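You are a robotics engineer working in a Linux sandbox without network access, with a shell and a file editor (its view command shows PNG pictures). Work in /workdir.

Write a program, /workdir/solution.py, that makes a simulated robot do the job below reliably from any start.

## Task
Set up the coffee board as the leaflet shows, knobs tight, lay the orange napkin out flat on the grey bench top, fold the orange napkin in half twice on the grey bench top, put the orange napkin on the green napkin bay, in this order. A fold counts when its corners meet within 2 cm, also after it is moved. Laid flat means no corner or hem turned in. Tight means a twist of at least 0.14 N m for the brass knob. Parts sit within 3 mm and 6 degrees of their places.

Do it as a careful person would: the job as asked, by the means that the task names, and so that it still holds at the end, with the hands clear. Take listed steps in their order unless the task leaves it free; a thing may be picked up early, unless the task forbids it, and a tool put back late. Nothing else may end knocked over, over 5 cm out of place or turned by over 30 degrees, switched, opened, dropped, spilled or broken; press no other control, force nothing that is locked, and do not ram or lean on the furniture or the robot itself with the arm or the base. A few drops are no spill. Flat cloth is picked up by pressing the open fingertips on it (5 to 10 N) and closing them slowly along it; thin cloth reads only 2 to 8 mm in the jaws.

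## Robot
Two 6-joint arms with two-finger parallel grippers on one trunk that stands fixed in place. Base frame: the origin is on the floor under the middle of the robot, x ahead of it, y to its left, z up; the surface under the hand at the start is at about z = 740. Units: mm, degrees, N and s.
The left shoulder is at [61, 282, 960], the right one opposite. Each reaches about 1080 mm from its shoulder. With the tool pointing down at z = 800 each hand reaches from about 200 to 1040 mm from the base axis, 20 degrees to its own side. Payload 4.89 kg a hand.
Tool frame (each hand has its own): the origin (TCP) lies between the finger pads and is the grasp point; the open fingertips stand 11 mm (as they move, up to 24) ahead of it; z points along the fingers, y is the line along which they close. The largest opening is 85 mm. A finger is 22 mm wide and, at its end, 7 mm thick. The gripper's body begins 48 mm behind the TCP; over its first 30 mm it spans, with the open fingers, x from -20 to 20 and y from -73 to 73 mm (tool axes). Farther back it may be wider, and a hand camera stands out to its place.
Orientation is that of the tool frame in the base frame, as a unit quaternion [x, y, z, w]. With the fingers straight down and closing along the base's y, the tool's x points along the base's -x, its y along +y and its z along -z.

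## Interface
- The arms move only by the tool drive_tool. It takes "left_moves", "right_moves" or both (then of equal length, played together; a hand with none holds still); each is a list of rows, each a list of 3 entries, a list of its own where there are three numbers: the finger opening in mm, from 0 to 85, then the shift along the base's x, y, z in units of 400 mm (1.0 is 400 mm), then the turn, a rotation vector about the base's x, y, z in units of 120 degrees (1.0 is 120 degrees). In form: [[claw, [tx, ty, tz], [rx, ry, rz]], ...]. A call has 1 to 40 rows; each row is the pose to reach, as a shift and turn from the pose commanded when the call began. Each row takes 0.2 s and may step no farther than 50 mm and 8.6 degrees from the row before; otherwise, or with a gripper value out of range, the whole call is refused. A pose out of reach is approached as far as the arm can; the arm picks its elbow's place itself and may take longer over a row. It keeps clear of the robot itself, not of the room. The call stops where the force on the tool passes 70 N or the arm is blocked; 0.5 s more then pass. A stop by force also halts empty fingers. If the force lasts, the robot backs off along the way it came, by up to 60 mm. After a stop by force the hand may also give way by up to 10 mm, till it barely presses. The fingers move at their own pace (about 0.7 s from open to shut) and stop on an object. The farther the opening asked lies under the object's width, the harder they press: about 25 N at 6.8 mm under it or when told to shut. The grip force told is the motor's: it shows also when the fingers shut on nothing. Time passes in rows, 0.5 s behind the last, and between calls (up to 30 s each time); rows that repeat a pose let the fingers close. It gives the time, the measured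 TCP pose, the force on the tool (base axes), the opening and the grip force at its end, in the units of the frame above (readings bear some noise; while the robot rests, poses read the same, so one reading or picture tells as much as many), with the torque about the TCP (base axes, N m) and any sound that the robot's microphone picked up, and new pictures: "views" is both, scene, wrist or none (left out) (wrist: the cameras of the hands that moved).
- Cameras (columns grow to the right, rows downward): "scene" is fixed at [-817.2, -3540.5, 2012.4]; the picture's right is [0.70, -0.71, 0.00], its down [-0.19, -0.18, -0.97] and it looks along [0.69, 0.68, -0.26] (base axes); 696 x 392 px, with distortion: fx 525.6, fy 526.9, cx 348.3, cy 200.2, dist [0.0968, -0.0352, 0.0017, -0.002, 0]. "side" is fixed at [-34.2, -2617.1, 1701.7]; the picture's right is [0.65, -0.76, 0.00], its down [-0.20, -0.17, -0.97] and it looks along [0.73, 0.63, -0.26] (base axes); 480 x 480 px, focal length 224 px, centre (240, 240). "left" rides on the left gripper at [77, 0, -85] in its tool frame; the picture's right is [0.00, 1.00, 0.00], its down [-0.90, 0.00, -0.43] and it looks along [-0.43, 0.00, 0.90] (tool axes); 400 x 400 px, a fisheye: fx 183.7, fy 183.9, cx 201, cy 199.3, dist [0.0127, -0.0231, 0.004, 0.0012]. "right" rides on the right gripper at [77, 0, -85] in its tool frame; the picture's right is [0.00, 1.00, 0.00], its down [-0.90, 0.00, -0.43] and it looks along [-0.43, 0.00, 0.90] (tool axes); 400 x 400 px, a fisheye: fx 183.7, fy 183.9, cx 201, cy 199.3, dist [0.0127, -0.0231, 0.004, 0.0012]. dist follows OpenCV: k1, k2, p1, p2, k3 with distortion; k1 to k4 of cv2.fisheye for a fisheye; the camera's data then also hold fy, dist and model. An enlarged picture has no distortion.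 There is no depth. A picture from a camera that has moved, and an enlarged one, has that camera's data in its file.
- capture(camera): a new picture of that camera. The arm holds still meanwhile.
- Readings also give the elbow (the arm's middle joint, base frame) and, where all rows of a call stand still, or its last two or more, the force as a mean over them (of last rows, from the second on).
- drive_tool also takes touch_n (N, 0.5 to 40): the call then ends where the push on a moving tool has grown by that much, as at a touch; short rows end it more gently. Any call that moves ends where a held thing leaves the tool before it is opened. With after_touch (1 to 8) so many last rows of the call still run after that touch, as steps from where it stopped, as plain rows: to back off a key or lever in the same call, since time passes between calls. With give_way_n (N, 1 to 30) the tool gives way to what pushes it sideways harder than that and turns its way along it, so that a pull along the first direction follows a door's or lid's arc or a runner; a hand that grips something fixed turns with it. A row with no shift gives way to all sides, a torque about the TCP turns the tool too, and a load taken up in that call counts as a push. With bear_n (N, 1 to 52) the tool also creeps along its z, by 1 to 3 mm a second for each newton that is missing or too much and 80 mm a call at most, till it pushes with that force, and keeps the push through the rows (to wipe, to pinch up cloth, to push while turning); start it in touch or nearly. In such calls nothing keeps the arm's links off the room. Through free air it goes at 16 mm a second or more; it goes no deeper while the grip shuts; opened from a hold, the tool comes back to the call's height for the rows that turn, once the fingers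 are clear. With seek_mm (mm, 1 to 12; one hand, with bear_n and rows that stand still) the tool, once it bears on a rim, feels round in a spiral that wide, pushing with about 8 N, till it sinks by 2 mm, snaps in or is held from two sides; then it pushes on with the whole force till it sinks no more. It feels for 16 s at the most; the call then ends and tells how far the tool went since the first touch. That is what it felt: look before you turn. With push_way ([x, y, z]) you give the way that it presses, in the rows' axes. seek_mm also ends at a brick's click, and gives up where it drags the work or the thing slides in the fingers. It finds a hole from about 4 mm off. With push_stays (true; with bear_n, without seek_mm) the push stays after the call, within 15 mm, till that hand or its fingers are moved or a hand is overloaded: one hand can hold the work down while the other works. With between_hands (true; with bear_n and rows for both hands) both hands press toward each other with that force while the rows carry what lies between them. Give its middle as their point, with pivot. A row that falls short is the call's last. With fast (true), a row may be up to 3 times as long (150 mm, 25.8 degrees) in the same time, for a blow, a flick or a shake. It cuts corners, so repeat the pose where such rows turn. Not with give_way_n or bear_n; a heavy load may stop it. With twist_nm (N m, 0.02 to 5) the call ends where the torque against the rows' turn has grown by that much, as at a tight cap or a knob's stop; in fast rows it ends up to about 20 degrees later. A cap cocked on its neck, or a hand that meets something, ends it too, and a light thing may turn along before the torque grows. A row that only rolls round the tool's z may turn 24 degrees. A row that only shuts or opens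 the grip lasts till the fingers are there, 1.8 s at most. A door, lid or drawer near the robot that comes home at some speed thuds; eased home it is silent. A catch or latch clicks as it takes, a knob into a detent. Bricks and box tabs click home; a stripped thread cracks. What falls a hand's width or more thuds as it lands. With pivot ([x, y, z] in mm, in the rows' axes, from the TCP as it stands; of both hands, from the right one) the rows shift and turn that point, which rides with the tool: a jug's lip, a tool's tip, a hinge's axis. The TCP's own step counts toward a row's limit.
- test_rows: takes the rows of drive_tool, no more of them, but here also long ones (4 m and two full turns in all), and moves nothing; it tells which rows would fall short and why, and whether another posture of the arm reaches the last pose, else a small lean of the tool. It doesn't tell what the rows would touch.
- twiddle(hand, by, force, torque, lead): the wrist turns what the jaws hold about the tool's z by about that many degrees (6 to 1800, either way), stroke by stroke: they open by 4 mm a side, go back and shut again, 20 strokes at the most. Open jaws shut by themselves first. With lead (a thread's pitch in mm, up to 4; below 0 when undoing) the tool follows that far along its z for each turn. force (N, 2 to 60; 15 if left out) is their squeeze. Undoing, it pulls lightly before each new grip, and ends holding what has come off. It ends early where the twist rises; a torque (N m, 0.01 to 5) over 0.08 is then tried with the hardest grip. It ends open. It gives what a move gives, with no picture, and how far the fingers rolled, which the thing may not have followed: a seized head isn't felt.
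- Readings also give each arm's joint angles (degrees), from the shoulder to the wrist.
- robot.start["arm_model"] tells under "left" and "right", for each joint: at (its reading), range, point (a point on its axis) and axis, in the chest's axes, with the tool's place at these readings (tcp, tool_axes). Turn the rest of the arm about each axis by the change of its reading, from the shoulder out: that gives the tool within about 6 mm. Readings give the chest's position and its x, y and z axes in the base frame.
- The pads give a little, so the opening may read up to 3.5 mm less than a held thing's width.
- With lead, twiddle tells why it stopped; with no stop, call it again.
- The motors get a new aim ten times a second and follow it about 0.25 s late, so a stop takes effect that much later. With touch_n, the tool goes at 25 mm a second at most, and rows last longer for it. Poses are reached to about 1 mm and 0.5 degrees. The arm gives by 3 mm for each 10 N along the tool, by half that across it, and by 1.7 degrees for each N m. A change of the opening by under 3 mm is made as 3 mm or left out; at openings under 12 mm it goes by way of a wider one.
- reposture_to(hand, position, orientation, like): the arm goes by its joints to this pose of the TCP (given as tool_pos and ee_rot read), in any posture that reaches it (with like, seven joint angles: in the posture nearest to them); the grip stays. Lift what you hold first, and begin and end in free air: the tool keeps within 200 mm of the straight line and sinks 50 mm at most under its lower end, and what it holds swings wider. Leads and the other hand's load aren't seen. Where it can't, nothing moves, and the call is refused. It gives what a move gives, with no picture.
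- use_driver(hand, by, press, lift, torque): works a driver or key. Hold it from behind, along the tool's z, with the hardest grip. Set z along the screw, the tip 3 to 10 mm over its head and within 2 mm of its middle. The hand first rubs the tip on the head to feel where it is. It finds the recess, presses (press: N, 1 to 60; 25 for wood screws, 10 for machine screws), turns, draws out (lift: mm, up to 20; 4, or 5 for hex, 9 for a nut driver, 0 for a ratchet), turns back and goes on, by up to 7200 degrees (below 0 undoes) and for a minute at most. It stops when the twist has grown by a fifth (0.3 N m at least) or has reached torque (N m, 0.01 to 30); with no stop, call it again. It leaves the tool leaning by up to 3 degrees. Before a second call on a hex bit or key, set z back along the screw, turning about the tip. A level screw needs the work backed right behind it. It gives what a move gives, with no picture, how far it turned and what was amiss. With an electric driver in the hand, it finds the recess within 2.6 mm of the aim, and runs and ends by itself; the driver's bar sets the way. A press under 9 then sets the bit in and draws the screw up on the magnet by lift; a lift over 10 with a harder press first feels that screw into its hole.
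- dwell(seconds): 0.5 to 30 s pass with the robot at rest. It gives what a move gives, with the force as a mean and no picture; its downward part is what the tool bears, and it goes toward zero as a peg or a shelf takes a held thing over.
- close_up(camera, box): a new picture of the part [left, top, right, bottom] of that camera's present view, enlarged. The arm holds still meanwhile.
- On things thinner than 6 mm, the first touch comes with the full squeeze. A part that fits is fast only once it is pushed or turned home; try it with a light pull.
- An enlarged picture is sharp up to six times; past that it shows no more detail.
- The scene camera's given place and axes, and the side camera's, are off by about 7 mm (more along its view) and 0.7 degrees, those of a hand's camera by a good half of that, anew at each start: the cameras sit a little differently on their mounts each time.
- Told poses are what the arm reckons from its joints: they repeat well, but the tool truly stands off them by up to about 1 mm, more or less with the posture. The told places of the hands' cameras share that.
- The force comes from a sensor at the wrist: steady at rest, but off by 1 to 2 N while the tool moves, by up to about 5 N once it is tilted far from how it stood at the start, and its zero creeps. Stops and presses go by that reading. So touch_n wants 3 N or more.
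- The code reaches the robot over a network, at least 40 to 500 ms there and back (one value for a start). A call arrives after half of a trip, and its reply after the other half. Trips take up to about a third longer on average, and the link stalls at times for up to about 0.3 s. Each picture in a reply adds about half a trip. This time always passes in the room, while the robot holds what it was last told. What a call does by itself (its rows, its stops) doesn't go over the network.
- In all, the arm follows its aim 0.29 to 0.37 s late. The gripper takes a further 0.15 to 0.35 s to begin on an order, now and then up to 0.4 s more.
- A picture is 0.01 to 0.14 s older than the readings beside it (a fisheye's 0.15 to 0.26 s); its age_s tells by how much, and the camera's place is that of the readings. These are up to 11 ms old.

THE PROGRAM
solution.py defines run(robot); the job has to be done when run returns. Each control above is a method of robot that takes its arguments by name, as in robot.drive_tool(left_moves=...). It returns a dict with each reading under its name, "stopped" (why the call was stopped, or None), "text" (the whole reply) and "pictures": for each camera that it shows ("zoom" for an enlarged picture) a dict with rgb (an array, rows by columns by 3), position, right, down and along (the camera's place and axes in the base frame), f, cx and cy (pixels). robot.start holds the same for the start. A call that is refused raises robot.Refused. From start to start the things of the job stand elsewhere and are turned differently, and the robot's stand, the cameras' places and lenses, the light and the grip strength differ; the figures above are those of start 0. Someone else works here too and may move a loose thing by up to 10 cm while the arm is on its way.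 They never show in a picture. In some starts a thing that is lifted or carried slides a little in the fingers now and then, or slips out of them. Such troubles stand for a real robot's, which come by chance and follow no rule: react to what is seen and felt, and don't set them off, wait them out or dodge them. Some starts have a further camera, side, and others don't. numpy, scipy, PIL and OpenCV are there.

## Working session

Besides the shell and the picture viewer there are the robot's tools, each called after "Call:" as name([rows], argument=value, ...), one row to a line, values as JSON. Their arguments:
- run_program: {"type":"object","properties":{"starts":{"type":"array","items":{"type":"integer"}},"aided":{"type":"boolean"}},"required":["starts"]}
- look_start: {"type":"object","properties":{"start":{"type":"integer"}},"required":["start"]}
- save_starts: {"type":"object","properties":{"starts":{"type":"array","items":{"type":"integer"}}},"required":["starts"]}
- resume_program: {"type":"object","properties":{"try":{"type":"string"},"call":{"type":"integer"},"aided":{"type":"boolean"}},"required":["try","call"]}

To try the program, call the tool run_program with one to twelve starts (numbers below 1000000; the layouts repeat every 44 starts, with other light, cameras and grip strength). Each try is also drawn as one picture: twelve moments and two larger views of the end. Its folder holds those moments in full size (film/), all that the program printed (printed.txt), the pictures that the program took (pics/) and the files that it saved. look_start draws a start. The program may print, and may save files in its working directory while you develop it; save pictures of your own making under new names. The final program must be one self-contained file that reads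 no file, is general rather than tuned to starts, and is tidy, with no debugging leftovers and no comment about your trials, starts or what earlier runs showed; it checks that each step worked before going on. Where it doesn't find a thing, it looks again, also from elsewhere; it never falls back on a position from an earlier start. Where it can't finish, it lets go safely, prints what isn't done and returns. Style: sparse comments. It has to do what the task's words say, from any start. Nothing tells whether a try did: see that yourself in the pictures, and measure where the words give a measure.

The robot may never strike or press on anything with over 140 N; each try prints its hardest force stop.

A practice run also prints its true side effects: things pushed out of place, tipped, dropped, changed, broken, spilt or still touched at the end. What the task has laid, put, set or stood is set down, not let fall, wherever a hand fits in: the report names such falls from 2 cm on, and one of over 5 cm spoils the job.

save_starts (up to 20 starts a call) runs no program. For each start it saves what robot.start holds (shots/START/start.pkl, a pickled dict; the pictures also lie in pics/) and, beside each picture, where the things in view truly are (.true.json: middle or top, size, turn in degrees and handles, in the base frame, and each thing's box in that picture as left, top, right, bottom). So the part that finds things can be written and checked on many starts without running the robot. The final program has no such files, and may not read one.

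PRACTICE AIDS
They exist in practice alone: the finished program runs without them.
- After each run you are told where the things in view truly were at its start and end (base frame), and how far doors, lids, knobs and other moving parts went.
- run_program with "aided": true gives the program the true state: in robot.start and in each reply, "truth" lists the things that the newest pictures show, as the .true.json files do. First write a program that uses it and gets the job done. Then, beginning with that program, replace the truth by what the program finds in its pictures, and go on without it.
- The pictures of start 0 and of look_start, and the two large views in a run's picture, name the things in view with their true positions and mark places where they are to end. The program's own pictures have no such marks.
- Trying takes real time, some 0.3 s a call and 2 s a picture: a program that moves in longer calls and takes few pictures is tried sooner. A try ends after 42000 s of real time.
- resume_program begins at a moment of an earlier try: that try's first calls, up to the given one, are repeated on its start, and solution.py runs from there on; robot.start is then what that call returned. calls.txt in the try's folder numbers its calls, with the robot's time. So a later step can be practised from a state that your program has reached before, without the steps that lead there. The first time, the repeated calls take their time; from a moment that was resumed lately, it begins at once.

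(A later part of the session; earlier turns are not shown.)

```bash
cd /workdir && echo == 63; sed -n '/^route filter/,$p' runs/059_start63/log.txt | grep -v "   check" | head -12 | cut -c1-200; n=$(grep -n "518\.\|517\." runs/059_start63/trace.txt | tail -8 | head -1 | cut -d: -f1); sed -n "$n,$((n+10))p" runs/059_start63/trace.txt | sed "s/'head pan[^]]*\]'//" | cut -c1-200;  for s in 25 22 77; do echo "== $s"; sed -n '/^route lid/,/^BOARD DONE/p' runs/059_start$s/log.txt | grep -v "^   check\|^ board" | sed -E 's/np.float64//g; s/ +/ /g; s/yaw [-0-9.]+ //' | cut -c1-130 | head -44; done
```

```text
== 63
route filter left [0. 0.] [-58.67   0.  ]  [742.06 147.91 876.  ]
refind filter
missing ['filter']
TROUBLE Lost('the filter is not to be found upright on the bench')
304 t=837.6 rt=1093 drive_tool {} left [517.0, 274.9, 832.3] w=85.2 F=[0.1, -0.5, 0.2]  []
305 t=837.6 rt=1094 close_up {'camera': 'left', 'box': [150, 158, 256, 264]}  
306 t=840.9 rt=1097 drive_tool {} left [578.1, 275.6, 1079.8] w=85.2 F=[0.3, -0.5, -0.5]  []
307 t=840.9 rt=1098 capture {'camera': 'left'} left [578.1, 275.6, 1079.8] w=85.2 F=[0.3, -0.5, -0.5]  ['taken']
308 t=844.8 rt=1101 drive_tool {} left [547.8, 327.0, 1079.7] w=85.2 F=[0.5, -1.0, -0.4]  []
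309 t=844.8 rt=1102 capture {'camera': 'left'} left [547.8, 327.0, 1079.7] w=85.2 F=[0.5, -1.0, -0.4]  ['taken']
310 t=848.8 rt=1106 drive_tool {} left [759.8, 299.8, 1080.0] w=85.2 F=[0.3, -0.3, 0.3]  []
311 t=848.8 rt=1106 capture {'camera': 'left'} left [759.8, 299.8, 1080.0] w=85.2 F=[0.3, -0.3, 0.3]  ['taken']
312 t=848.8 rt=1108 close_up {'camera': 'left', 'box': [179, 4, 235, 61]}  
313 t=853.7 rt=1111 drive_tool {} left [429.8, 650.1, 1009.9] w=85.2 F=[0.9, -0.7, 0.1]  []
314 t=857.7 rt=1114 drive_tool {} right [839.8, -119.4, 1079.9] w=85.2 F=[-0.1, 0.5, 0.2]  []
== 25
route lid left [0. 0.] [-74.97 0. ] [646.87 357.69 781.7 ]
 seen lid [506.55 620.54 740. ] moved [ 0.63 -0.62 0. ] [err [-0.5, -0.5, 0.0] truetilt 0]
 gripped lid 13.6 [0.35 0.16 0.09] [ 0.1 -1. 1.6] 17.6
 held lid 13.6 change [-0.27 -0.02 1.24] [ 0.33 0.13 -0. ] 0.82 [err [-0.7, 0.4, 1.3] truetilt 0]
 guide [-0.87 0.55 0. ] 0.68
 held lid 13.6 change [-0.4 -0.28 1.12] [-0.39 -0.07 0. ] 0.71 [err [-0.4, 0.8, 1.9] truetilt 1]
 down lid [-0.23 -0.45 6.22] [0.1 0.1 1.8] [err [-0.4, 0.8, 1.9] truetilt 1]
 held lid 13.6 change [ 0.04 -1.53 -1.02] [-4.78 -1.25 -0.03] 0.78 [err [0.0, -0.8, -1.3] truetilt 0]
 down lid [ 0.59 -1.27 3.99] [ 0.5 -0.8 1.3] [err [0.0, -0.8, -1.3] truetilt 0]
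 held lid 13.6 change [-0.21 -1.37 -1.7 ] [-4.56 -1.2 0.03] 0.67 [err [-1.3, 0.7, 0.7] truetilt 5]
 down lid [-0.41 -0.32 -0.02] [ 0. -0.3 2.1] [err [-1.3, 0.7, 0.7] truetilt 5]
 in lid 0 (1, 0, 0)
 after lid [-1.11 0.17 2.73] 0.42 [err [-0.6, 0.7, 0.7] truetilt 4]
 after lid [-1.24 -0.19 2.75] -0.09 [err [-0.6, 0.7, 0.7] truetilt 4]
 after lid [-1.07 -0.57 0.51] -0.06 [err [-0.6, 0.7, 0.7] truetilt 4]
BOARD DONE 1140.8 c413
== 22
route lid left [0. 0.] [-74.89 0. ] [664.63 345.44 781.7 ]
 seen lid [474.15 597.99 740. ] moved [-0.35 0.43 0. ] [err [0.1, 1.0, 0.0] truetilt 0]
 gripped lid 13.7 [0.25 0.01 0.09] [-0.4 -0.4 -0.5] 20.4
 trouble a move was stopped: stopped in row 9 (left hand): the held thing left the tool; the commanded pose is now the measured on
route lid left [ 0. 15.] [ 0.11 15. ] relay [531. 480. 740.]
refind lid
missing []
route lid left [0. 0.] [-74.89 0. ] [664.63 345.44 781.7 ]
 seen lid [595.72 477.25 740. ] moved [-0.13 -0.17 0. ] [err [0.7, 0.3, 0.0] truetilt 0]
 gripped lid 13.7 [ 0.68 -0.15 0.39] [ 0. 0.5 -0.1] 19.5
 held lid 13.7 change [ 0.04 -0.37 -1.01] [-1.27 -0.34 0. ] 0.86 [err [0.6, -0.0, -0.3] truetilt 0]
 guide [0.19 0.71 0. ] 0.65
 held lid 13.7 change [ 0.13 -0.1 -0.66] [-0.53 -0.1 0. ] 0.83 [err [1.2, 0.1, 0.6] truetilt 1]
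 down lid [0.45 0.34 4.87] [0.4 0.2 0.2] [err [1.2, 0.1, 0.6] truetilt 1]
 held lid 13.7 change [-0.11 -0.11 -0.55] [-0.45 -0.05 0. ] 0.85 [err [0.3, 0.7, 0.5] truetilt 1]
 down lid [-0.1 -0.3 4.76] [0.4 0.2 0. ] [err [0.3, 0.7, 0.5] truetilt 1]
 held lid 13.7 change [ 0.12 -0.36 -0.73] [-1.43 -0.39 0. ] 0.79 [err [0.2, -0.3, -0.3] truetilt 0]
 down lid [ 0.12 0.16 -1.02] [-0.1 0.1 0.2] [err [0.2, -0.3, -0.3] truetilt 0]
 in lid 0 (1, 0, 0)
 after lid [ 0.55 0.26 -0.12] -0.0 [err [-0.4, 0.1, 0.7] truetilt 0]
BOARD DONE 999.5 c433
== 77
route lid left [0. 0.] [-76.81 0. ] [657.57 191.22 781.7 ]
 seen lid [509.29 596.9 740. ] moved [ 0.04 -1. 0. ] [err [0.3, -0.1, 0.0] truetilt 0]
 gripped lid 13.7 [ 0.11 -0.5 -0.31] [-0.4 0.2 0.5] 29.4
 held lid 13.7 change [-0.07 -0.35 -0.67] [-1.09 -0.25 0. ] 0.78 [err [-0.5, -0.7, -1.1] truetilt 0]
 guide [-0.26 0.4 0. ] 0.61
 held lid 13.7 change [-0.08 -0.36 -0.07] [-1.14 -0.27 -0. ] 0.73 [err [-0.4, -0.2, -0.2] truetilt 0]
 down lid [ 0.04 -0.63 -0.86] [0. 0.3 0.2] [err [-0.4, -0.2, -0.2] truetilt 0]
 in lid 0 (0, 0, 0)
 after lid [-0.49 0.42 -0.5 ] -0.0 [err [-0.0, -0.2, 0.7] truetilt 0]
BOARD DONE 1013.3 c418
```

```bash
cd /workdir && wc -l src/*.py dev/*.py | tail -80
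```

```text
    29 dev/c10.py
    10 dev/c11.py
    34 dev/c12.py
    38 dev/c13.py
    25 dev/c14.py
    61 dev/c2.py
    17 dev/c3.py
    25 dev/c4.py
    17 dev/c5.py
    29 dev/c6.py
    13 dev/c7.py
    18 dev/c8.py
    15 dev/c9.py
    24 dev/cam.py
    55 dev/cl.py
    39 dev/col.py
   174 dev/cx.py
     8 dev/dab_old.py
    36 dev/devhead.py
     2 dev/ed.py
    11 dev/f1.py
     7 dev/f2.py
    22 dev/f3.py
    10 dev/f4.py
    10 dev/f5.py
     6 dev/full.py
    47 dev/g1.py
    14 dev/g2.py
    14 dev/ha.py
     9 dev/ha2.py
    12 dev/k1.py
    10 dev/k10.py
    11 dev/k2.py
    11 dev/k3.py
    13 dev/k4.py
    21 dev/k5.py
     5 dev/k6.py
    25 dev/k7.py
    14 dev/k8.py
     5 dev/k9.py
    14 dev/l1.py
    10 dev/l2.py
    28 dev/lay.py
    15 dev/leaf.py
    85 dev/lib.py
    19 dev/mb.py
    14 dev/mg.py
     6 dev/mkstates.py
     6 dev/mont.py
    31 dev/mp.py
     7 dev/n1.py
    15 dev/n2.py
    48 dev/naph.py
    20 dev/naps.py
    20 dev/ns.py
    84 dev/old_cloth.py
    17 dev/ov.py
    14 dev/p1.py
    26 dev/pf.py
     9 dev/pf2.py
    20 dev/pf3.py
    12 dev/pf4.py
     9 dev/q1.py
    24 dev/reach.py
    12 dev/s1.py
    19 dev/shim.py
     1 dev/st.py
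     1 dev/states.py
     1 dev/states2.py
    22 dev/t1.py
    16 dev/t2.py
    10 dev/t3.py
    10 dev/t4.py
    22 dev/t5.py
    31 dev/td.py
    14 dev/tl.py
    20 dev/x0.py
     1 dev/x1.py
    22 dev/xb.py
  3863 total
```

```bash
cd /workdir && cat src/a_core.py src/b_view.py
```

```text
"""Sets up the coffee board, then flattens, folds and stows the napkin, by wrist cameras and touch."""
import itertools
import re

import cv2
import numpy as np
from scipy import ndimage, optimize
from scipy.spatial.transform import Rotation as Rot

UP = np.array([0.0, 0.0, 1.0])
DOWN = Rot.from_quat([0, 1, 0, 0])
LENS = np.array([77.0, 0.0, -85.0])
BENCH = 740.0


class Trouble(Exception):
    """A step did not work, but may if it is tried again."""


class Lost(Exception):
    """The job cannot be finished."""


# ---------------------------------------------------------------- geometry

def norm(v):
    return np.linalg.norm(v, axis=-1)


def unit(v):
    v = np.asarray(v, float)
    return v / (norm(v)[..., None] + 1e-12)


def wrap(angle, period=360.0):
    return (angle + period / 2) % period - period / 2


def heading(v):
    return np.degrees(np.arctan2(v[1], v[0]))


def way(angle):
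    a = np.radians(angle)
    return np.stack([np.cos(a), np.sin(a), np.zeros_like(a)], -1)


def at(p, z):
    return np.array([p[0], p[1], z], float)


def spin(angle):
    return Rot.from_euler("z", angle, degrees=True)


def frame(yaw, tilt=0.0, roll=0.0):
    """Tool orientation: the camera faces yaw, and the fingers lean that way by tilt."""
    return spin(yaw) * Rot.from_euler("y", -tilt, degrees=True) * DOWN * spin(roll)


# ---------------------------------------------------------------- arms

def tip(opening):
    """How far the fingertips stand ahead of the TCP."""
    return np.sqrt(57.15 ** 2 - (opening / 2 - 5) ** 2) - 32.2


class Hand:
    def __init__(self, bot, name):
        self.bot, self.name = bot, name
        self.side = 1 if name == "left" else -1
        model = bot.now["arm_model"][name]
        point, axis = np.array(model["point"]), np.array(model["axis"])
        self.base = point[0] + np.array(bot.now["chest position"])
        flat = point - np.outer(point @ axis[1], axis[1])
        self.span = norm(flat[3] - flat[1]) + norm(flat[4] - flat[3])
        self.offset = abs((point[6] - point[0]) @ axis[1])
        self.link = abs((point[6] - point[5]) @ axis[5])
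        self.length = abs((np.array(model["tcp"]) - point[5]) @ axis[6])
        self.turn = np.array([heading(self.rot.apply([-1, 0, 0])), 0.0, 0.0])
        self.claw = 85.0
        self.mount, self.white = np.zeros(6), None

    @property
    def pos(self):
        return np.array(self.bot.now[self.name + "_tool_pos"], float)

    @property
    def rot(self):
        return Rot.from_quat(self.bot.now[self.name + "_ee_rot"])

    @property
    def width(self):
        return self.bot.now[self.name + "_gripper_width"]

    @property
    def force(self):
        return np.array(self.bot.now[self.name + "_contact_force"], float)

    @property
    def other(self):
        return self.bot.right if self.side > 0 else self.bot.left

    def posture(self, pos, rot):
        """Reach to spare (mm), last joint's angle, wrist's side bend and the first wrist joint's place."""
        x, _, z = rot.as_matrix().T
        wrist = pos - self.length * z - self.base
        swing = heading(wrist) + self.side * np.degrees(np.arcsin(min(1.0, self.offset / norm(wrist[:2]))))
        ahead, across = way(swing), way(swing + 90)
        link = unit(np.cross(z, across))
        joint = wrist - self.link * link
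        stretch = np.hypot(joint @ ahead, joint[2])
        roll = np.degrees(np.arctan2(np.cross(-link, x) @ z, -link @ x))
        bend = np.degrees(np.arcsin(z @ across))
        return min(self.span - stretch, stretch - 230), roll, bend, self.base + joint - (joint @ across) * across

    def reaches(self, pos, turn, spare=6.0):
        slack, roll, bend, _ = self.posture(np.asarray(pos, float), frame(*turn))
        return slack > spare and abs(roll) < 170 and abs(bend) < 62

    def unwound(self, start, turn0, pos, turn):
        """The yaw to turn to, counted the way round that the last joint allows."""
        best = None
        for extra in (0, 360, -360):
            goal = np.array([turn0[0] + wrap(turn[0] - turn0[0]) + extra, turn[1], turn[2]])
            rolls = [self.posture(start + (pos - start) * s, frame(*(turn0 + (goal - turn0) * s)))[1]
                     for s in np.linspace(0, 1, 9)]
            worst = np.abs(np.degrees(np.unwrap(np.radians(rolls)))).max()
            if best is None or worst < best[0] - 1:
                best = (worst, goal)
        return best[1]

    def plan(self, stops, step=48.0, rows=None):
        """Rows through the stops; a stop is (position, turn or None, opening or None)."""
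        pos, turn, out = self.pos, self.turn.copy(), []
        lag = (self.rot * frame(*turn).inv()).as_rotvec()
        for k, stop in enumerate(stops):
            goal, aim, claw = (list(stop) + [None, None])[:3]
            goal = pos if goal is None else np.asarray(goal, float)
            aim = turn if aim is None else self.unwound(pos, turn, goal, (list(aim) + [0.0, 0.0])[:3])
            self.claw = self.claw if claw is None else float(np.clip(claw, 0, 85))
            change = np.abs(aim - turn)
            upright = max(abs(aim[1]), abs(turn[1])) < 1e-6 and norm(goal - pos) < 1e-6 and not lag.any()
            angle = np.hypot(change[0] + change[2], change[1]) + np.degrees(norm(lag))
            n = int(max(1, np.ceil(norm(goal - pos) / step), np.ceil(angle / (22 if upright else 8.3))))
            n = rows[k] if rows else n
            for s in np.arange(1, n + 1) / n:
                out.append((self.claw, pos + (goal - pos) * s,
                            Rot.from_rotvec(lag * (1 - s)) * frame(*(turn + (aim - turn) * s))))
            pos, turn, lag = goal, aim, np.zeros(3)
        self.turn = turn
        return out

    def go(self, *stops, step=48.0, **options):
        return self.bot.drive({self: self.plan(stops, step)}, **options)

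    def shift(self, by, rows=1, claw=None, **options):
        """A straight move counted from the commanded pose, for use in contact."""
        self.claw = self.claw if claw is None else float(np.clip(claw, 0, 85))
        moves = [[self.claw, list(np.asarray(by, float) * k / rows / 400), [0, 0, 0]] for k in range(1, rows + 1)]
        return self.bot.call("drive_tool", **{self.name + "_moves": moves}, **options)

    def grip(self, claw):
        self.shift([0, 0, 0], 2, claw)
        return self.width


class Bot:
    def __init__(self, robot):
        self.robot, self.now = robot, dict(robot.start)
        self.left, self.right = Hand(self, "left"), Hand(self, "right")
        self.hands = (self.left, self.right)

    def call(self, name, **arguments):
        try:
            reply = getattr(self.robot, name)(**arguments)
        except self.robot.Refused as refusal:
            raise Trouble(f"the robot refused {name}: {refusal}") from refusal
        self.now.update(reply)
        trace(self, name, arguments, reply)  #dev
        return reply

    def drive(self, plans, **options):
        """Plays planned rows of one or both hands, in as few calls as the limits allow."""
        base = {hand: (hand.pos, hand.rot) for hand in plans}
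        total, first = max(len(rows) for rows in plans.values()), 0
        while True:
            moves, last = {hand: [] for hand in plans}, first
            while last < total and last - first < 40:
                rows = {hand: rows[min(last, len(rows) - 1)] for hand, rows in plans.items()}
                turns = {hand: (row[2] * base[hand][1].inv()).as_rotvec(degrees=True) for hand, row in rows.items()}
                if max(norm(t) for t in turns.values()) > 168:
                    break
                for hand, row in rows.items():
                    moves[hand].append([row[0], list((row[1] - base[hand][0]) / 400), list(turns[hand] / 120)])
                last += 1
            reply = self.call("drive_tool", **{hand.name + "_moves": rows for hand, rows in moves.items()}, **options)
            if last >= total or reply["stopped"]:
                return reply
            base = {hand: rows[min(last, len(rows)) - 1][1:] for hand, rows in plans.items()}
            first = last

    def together(self, left, right, step=48.0, **options):
        """Both hands pass their stops at the same moments."""
        counts = []
        for k in range(1, len(left) + 1):
            lengths = []
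            for hand, stops in zip(self.hands, (left, right)):
                kept = hand.turn, hand.claw
                before = len(hand.plan(stops[:k - 1], step))
                hand.turn, hand.claw = kept
                lengths.append(len(hand.plan(stops[:k], step)) - before)
                hand.turn, hand.claw = kept
            counts.append(max(lengths))
        return self.drive({self.left: self.left.plan(left, rows=counts),
                           self.right: self.right.plan(right, rows=counts)}, **options)


# ---------------------------------------------------------------- pictures

class View:
    """A hand camera's picture, with the camera's place corrected by the measured mount error."""

    def __init__(self, picture, hand):
        self.data, self.hand = picture, hand
        self.rgb = np.asarray(picture["rgb"], np.float32)
        self.told = np.column_stack([picture[k] for k in ("right", "down", "along")])
        self.focal = np.array([picture["f"], picture.get("fy", picture["f"])])
        self.middle = np.array([picture["cx"], picture["cy"]]) - 0.5
        self.lens = picture["dist"] if picture.get("model") == "fisheye" else None
        self.tool = (hand.pos, hand.rot, hand.width)
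        self.mounted(hand.mount)

    def mounted(self, mount):
        self.eye = np.asarray(self.data["position"], float) + self.told @ mount[:3]
        self.axes = self.told @ Rot.from_rotvec(mount[3:], degrees=True).as_matrix()

    def bulge(self, angle):
        return 1 + sum(k * angle ** (2 * i + 2) for i, k in enumerate(self.lens))

    def project(self, points):
        local = (np.asarray(points, float) - self.eye) @ self.axes
        if self.lens is None:
            flat = local[..., :2] / np.maximum(local[..., 2:], 1e-3)
        else:
            radius = norm(local[..., :2]) + 1e-9
            angle = np.minimum(np.arctan2(radius, local[..., 2]), 1.5)
            flat = local[..., :2] * (angle * self.bulge(angle) / radius)[..., None]
        return flat * self.focal + self.middle

    def rays(self, pixels):
        flat = (np.asarray(pixels, float) - self.middle) / self.focal
        depth = np.ones(flat.shape[:-1])
        if self.lens is not None:
            radius = angle = norm(flat) + 1e-9
            for _ in range(6):
                angle = radius / self.bulge(angle)
            flat, depth = flat * (np.sin(angle) / radius)[..., None], np.cos(angle)
        return unit(np.concatenate([flat, depth[..., None]], -1) @ self.axes.T)

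    def lift(self, pixels, z):
        rays = self.rays(pixels)
        return self.eye + rays * ((z - self.eye[2]) / np.minimum(rays[..., 2], -1e-3))[..., None]

    def sample(self, pixels, image=None):
        grid = np.asarray(pixels, np.float32)
        flat = grid.reshape(grid.shape[0], -1, 2)
        image = self.rgb if image is None else image
        out = cv2.remap(image, flat[..., 0], flat[..., 1], cv2.INTER_LINEAR, borderMode=cv2.BORDER_REPLICATE)
        return out.reshape(grid.shape[:-1] + image.shape[2:])

    def inside(self, pixels, margin=2):
        size = np.array(self.rgb.shape[1::-1])
        ok = ((pixels >= margin) & (pixels <= size - 1 - margin)).all(-1)
        return ok if self.lens is None else ok & (norm(pixels - self.middle) < 0.48 * size[0])

    def shows(self, points):
        """Whether points are in the picture and not behind the hand's own fingers."""
        pos, rot, opening = self.tool
        eye, local = (self.eye - pos) @ rot.as_matrix(), (points - pos) @ rot.as_matrix()
        seen = self.inside(self.project(points), 4)
        between = (np.abs(local) < (25, min(opening / 2 + 1, 9), 45)).all(-1)
        for x in (12, 0, -12):
            cut = eye + (local - eye) * ((eye[0] - x) / np.maximum(eye[0] - local[..., 0], 1e-3))[..., None]
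            out, back = np.abs(cut[..., 1]) - opening / 2, tip(opening) - cut[..., 2]
            finger = (back > -2) & (out > -1.5 - np.maximum(back - 38, 0)) & (out < np.clip(back, 15, 36))
            seen &= between | (local[..., 0] > x) | ~(finger | (cut[..., 2] < -40))
        return seen

    def tones(self, points):
        """Lightness, redness and blueness as logarithms, against the bench's own colour."""
        colour = np.log((self.sample(self.project(points)) / self.hand.white + 0.04) / 1.04)
        return np.stack([colour.mean(-1), colour[..., 0] - colour[..., 1], colour[..., 2] - colour[..., 1]], -1)


class Grid:
    """A level raster over the bench: rows run along x, columns along y."""

    def __init__(self, low, high, pitch):
        self.low, self.pitch = np.array(low[:2], float), pitch
        self.shape = tuple(np.ceil((np.array(high[:2]) - self.low) / pitch).astype(int) + 1)

    @classmethod
    def around(cls, centre, reach, pitch):
        return cls(np.array(centre[:2]) - reach, np.array(centre[:2]) + reach, pitch)

    def points(self, z):
        cells = np.stack(np.meshgrid(*map(np.arange, self.shape), indexing="ij"), -1)
        return self.place(cells, z)

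    def place(self, cells, z):
        xy = self.low + np.asarray(cells, float) * self.pitch
        return np.concatenate([xy, np.full(xy.shape[:-1] + (1,), z)], -1)

    def cells(self, points):
        return (np.asarray(points, float)[..., :2] - self.low) / self.pitch

    def read(self, image, points, order=1):
        return ndimage.map_coordinates(image, np.moveaxis(self.cells(points), -1, 0), order=order, mode="nearest")


TONES = {
    "wood": ((-1.3, 0.2), (0.05, 0.42), (-0.95, -0.28)),
    "green": ((-3.0, -0.7), (-0.9, -0.18), (-0.5, 0.0)),
    "brown": ((-3.0, -0.8), (0.28, 0.7), (-0.62, -0.15)),
    "brass": ((-2.6, 0.2), (0.0, 0.85), (-2.2, -0.66)),
    "red": ((-2.2, -0.2), (0.55, 1.8), (-0.42, 0.15)),
    "orange": ((-2.4, 0.3), (0.27, 1.3), (-1.1, -0.2)),
    "blue": ((-1.3, 0.0), (-0.7, -0.13), (0.04, 0.4)),
    "black": ((-3.3, -0.8), (-0.1, 0.22), (-0.2, 0.12)),
    "dark": ((-3.0, -0.45), (0.03, 0.7), (-0.62, 0.0)),
    "dim": ((-1.4, -0.35), (-0.1, 0.15), (-0.17, 0.08)),
    "pale": ((-0.5, 0.4), (-0.08, 0.1), (-0.1, 0.12)),
    "plain": ((-1.3, 0.4), (-0.1, 0.13), (-0.2, 0.12)),
}


def likeness(tones, name):
    low, high = np.array(TONES[name]).T
    return np.clip(1 - (np.maximum(low - tones, tones - high) / [0.3, 0.07, 0.07]).max(-1), 0, 1)


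def balance(view):
    """Takes the bench's colour from a wide picture."""
    points = Grid((520, -300), (950, 700), 6).points(BENCH)
    colours = view.sample(view.project(points))[view.shows(points)]
    view.hand.white = np.median(colours[colours.min(1) >= np.percentile(colours.min(1), 45)], 0)


def picture(hand):
    return View(hand.bot.call("capture", camera=hand.name)["pictures"][hand.name], hand)


def close_up(hand, points):
    """An enlarged picture that takes in the given points."""
    start = hand.bot.robot.start
    first = start["pictures"][hand.name]
    carry = hand.rot * Rot.from_quat(start[hand.name + "_ee_rot"]).inv()
    data = dict(first, position=hand.pos + carry.apply(first["position"] - np.array(start[hand.name + "_tool_pos"])),
                **{k: carry.apply(first[k]) for k in ("right", "down", "along")})
    wide = View(data, hand)
    pixels = wide.project(np.reshape(points, (-1, 3)))
    centre, half = (pixels.min(0) + pixels.max(0)) / 2, max(np.ptp(pixels, axis=0).max() / 2 + 2, 16)
    box = np.clip(np.r_[centre - half, centre + half], 0, wide.rgb.shape[0]).round().astype(int)
    if min(box[2:] - box[:2]) < 12:
        raise Trouble("the place to look at is out of the camera's view")
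    return View(hand.bot.call("close_up", camera=hand.name, box=box.tolist())["pictures"]["zoom"], hand)


def dots(xs, ys, z):
    return [(x, y, z) for x in xs for y in ys]


def ring(centre, radius, count=12):
    return np.asarray(centre, float) + radius * way(np.arange(count) * 360.0 / count)
```

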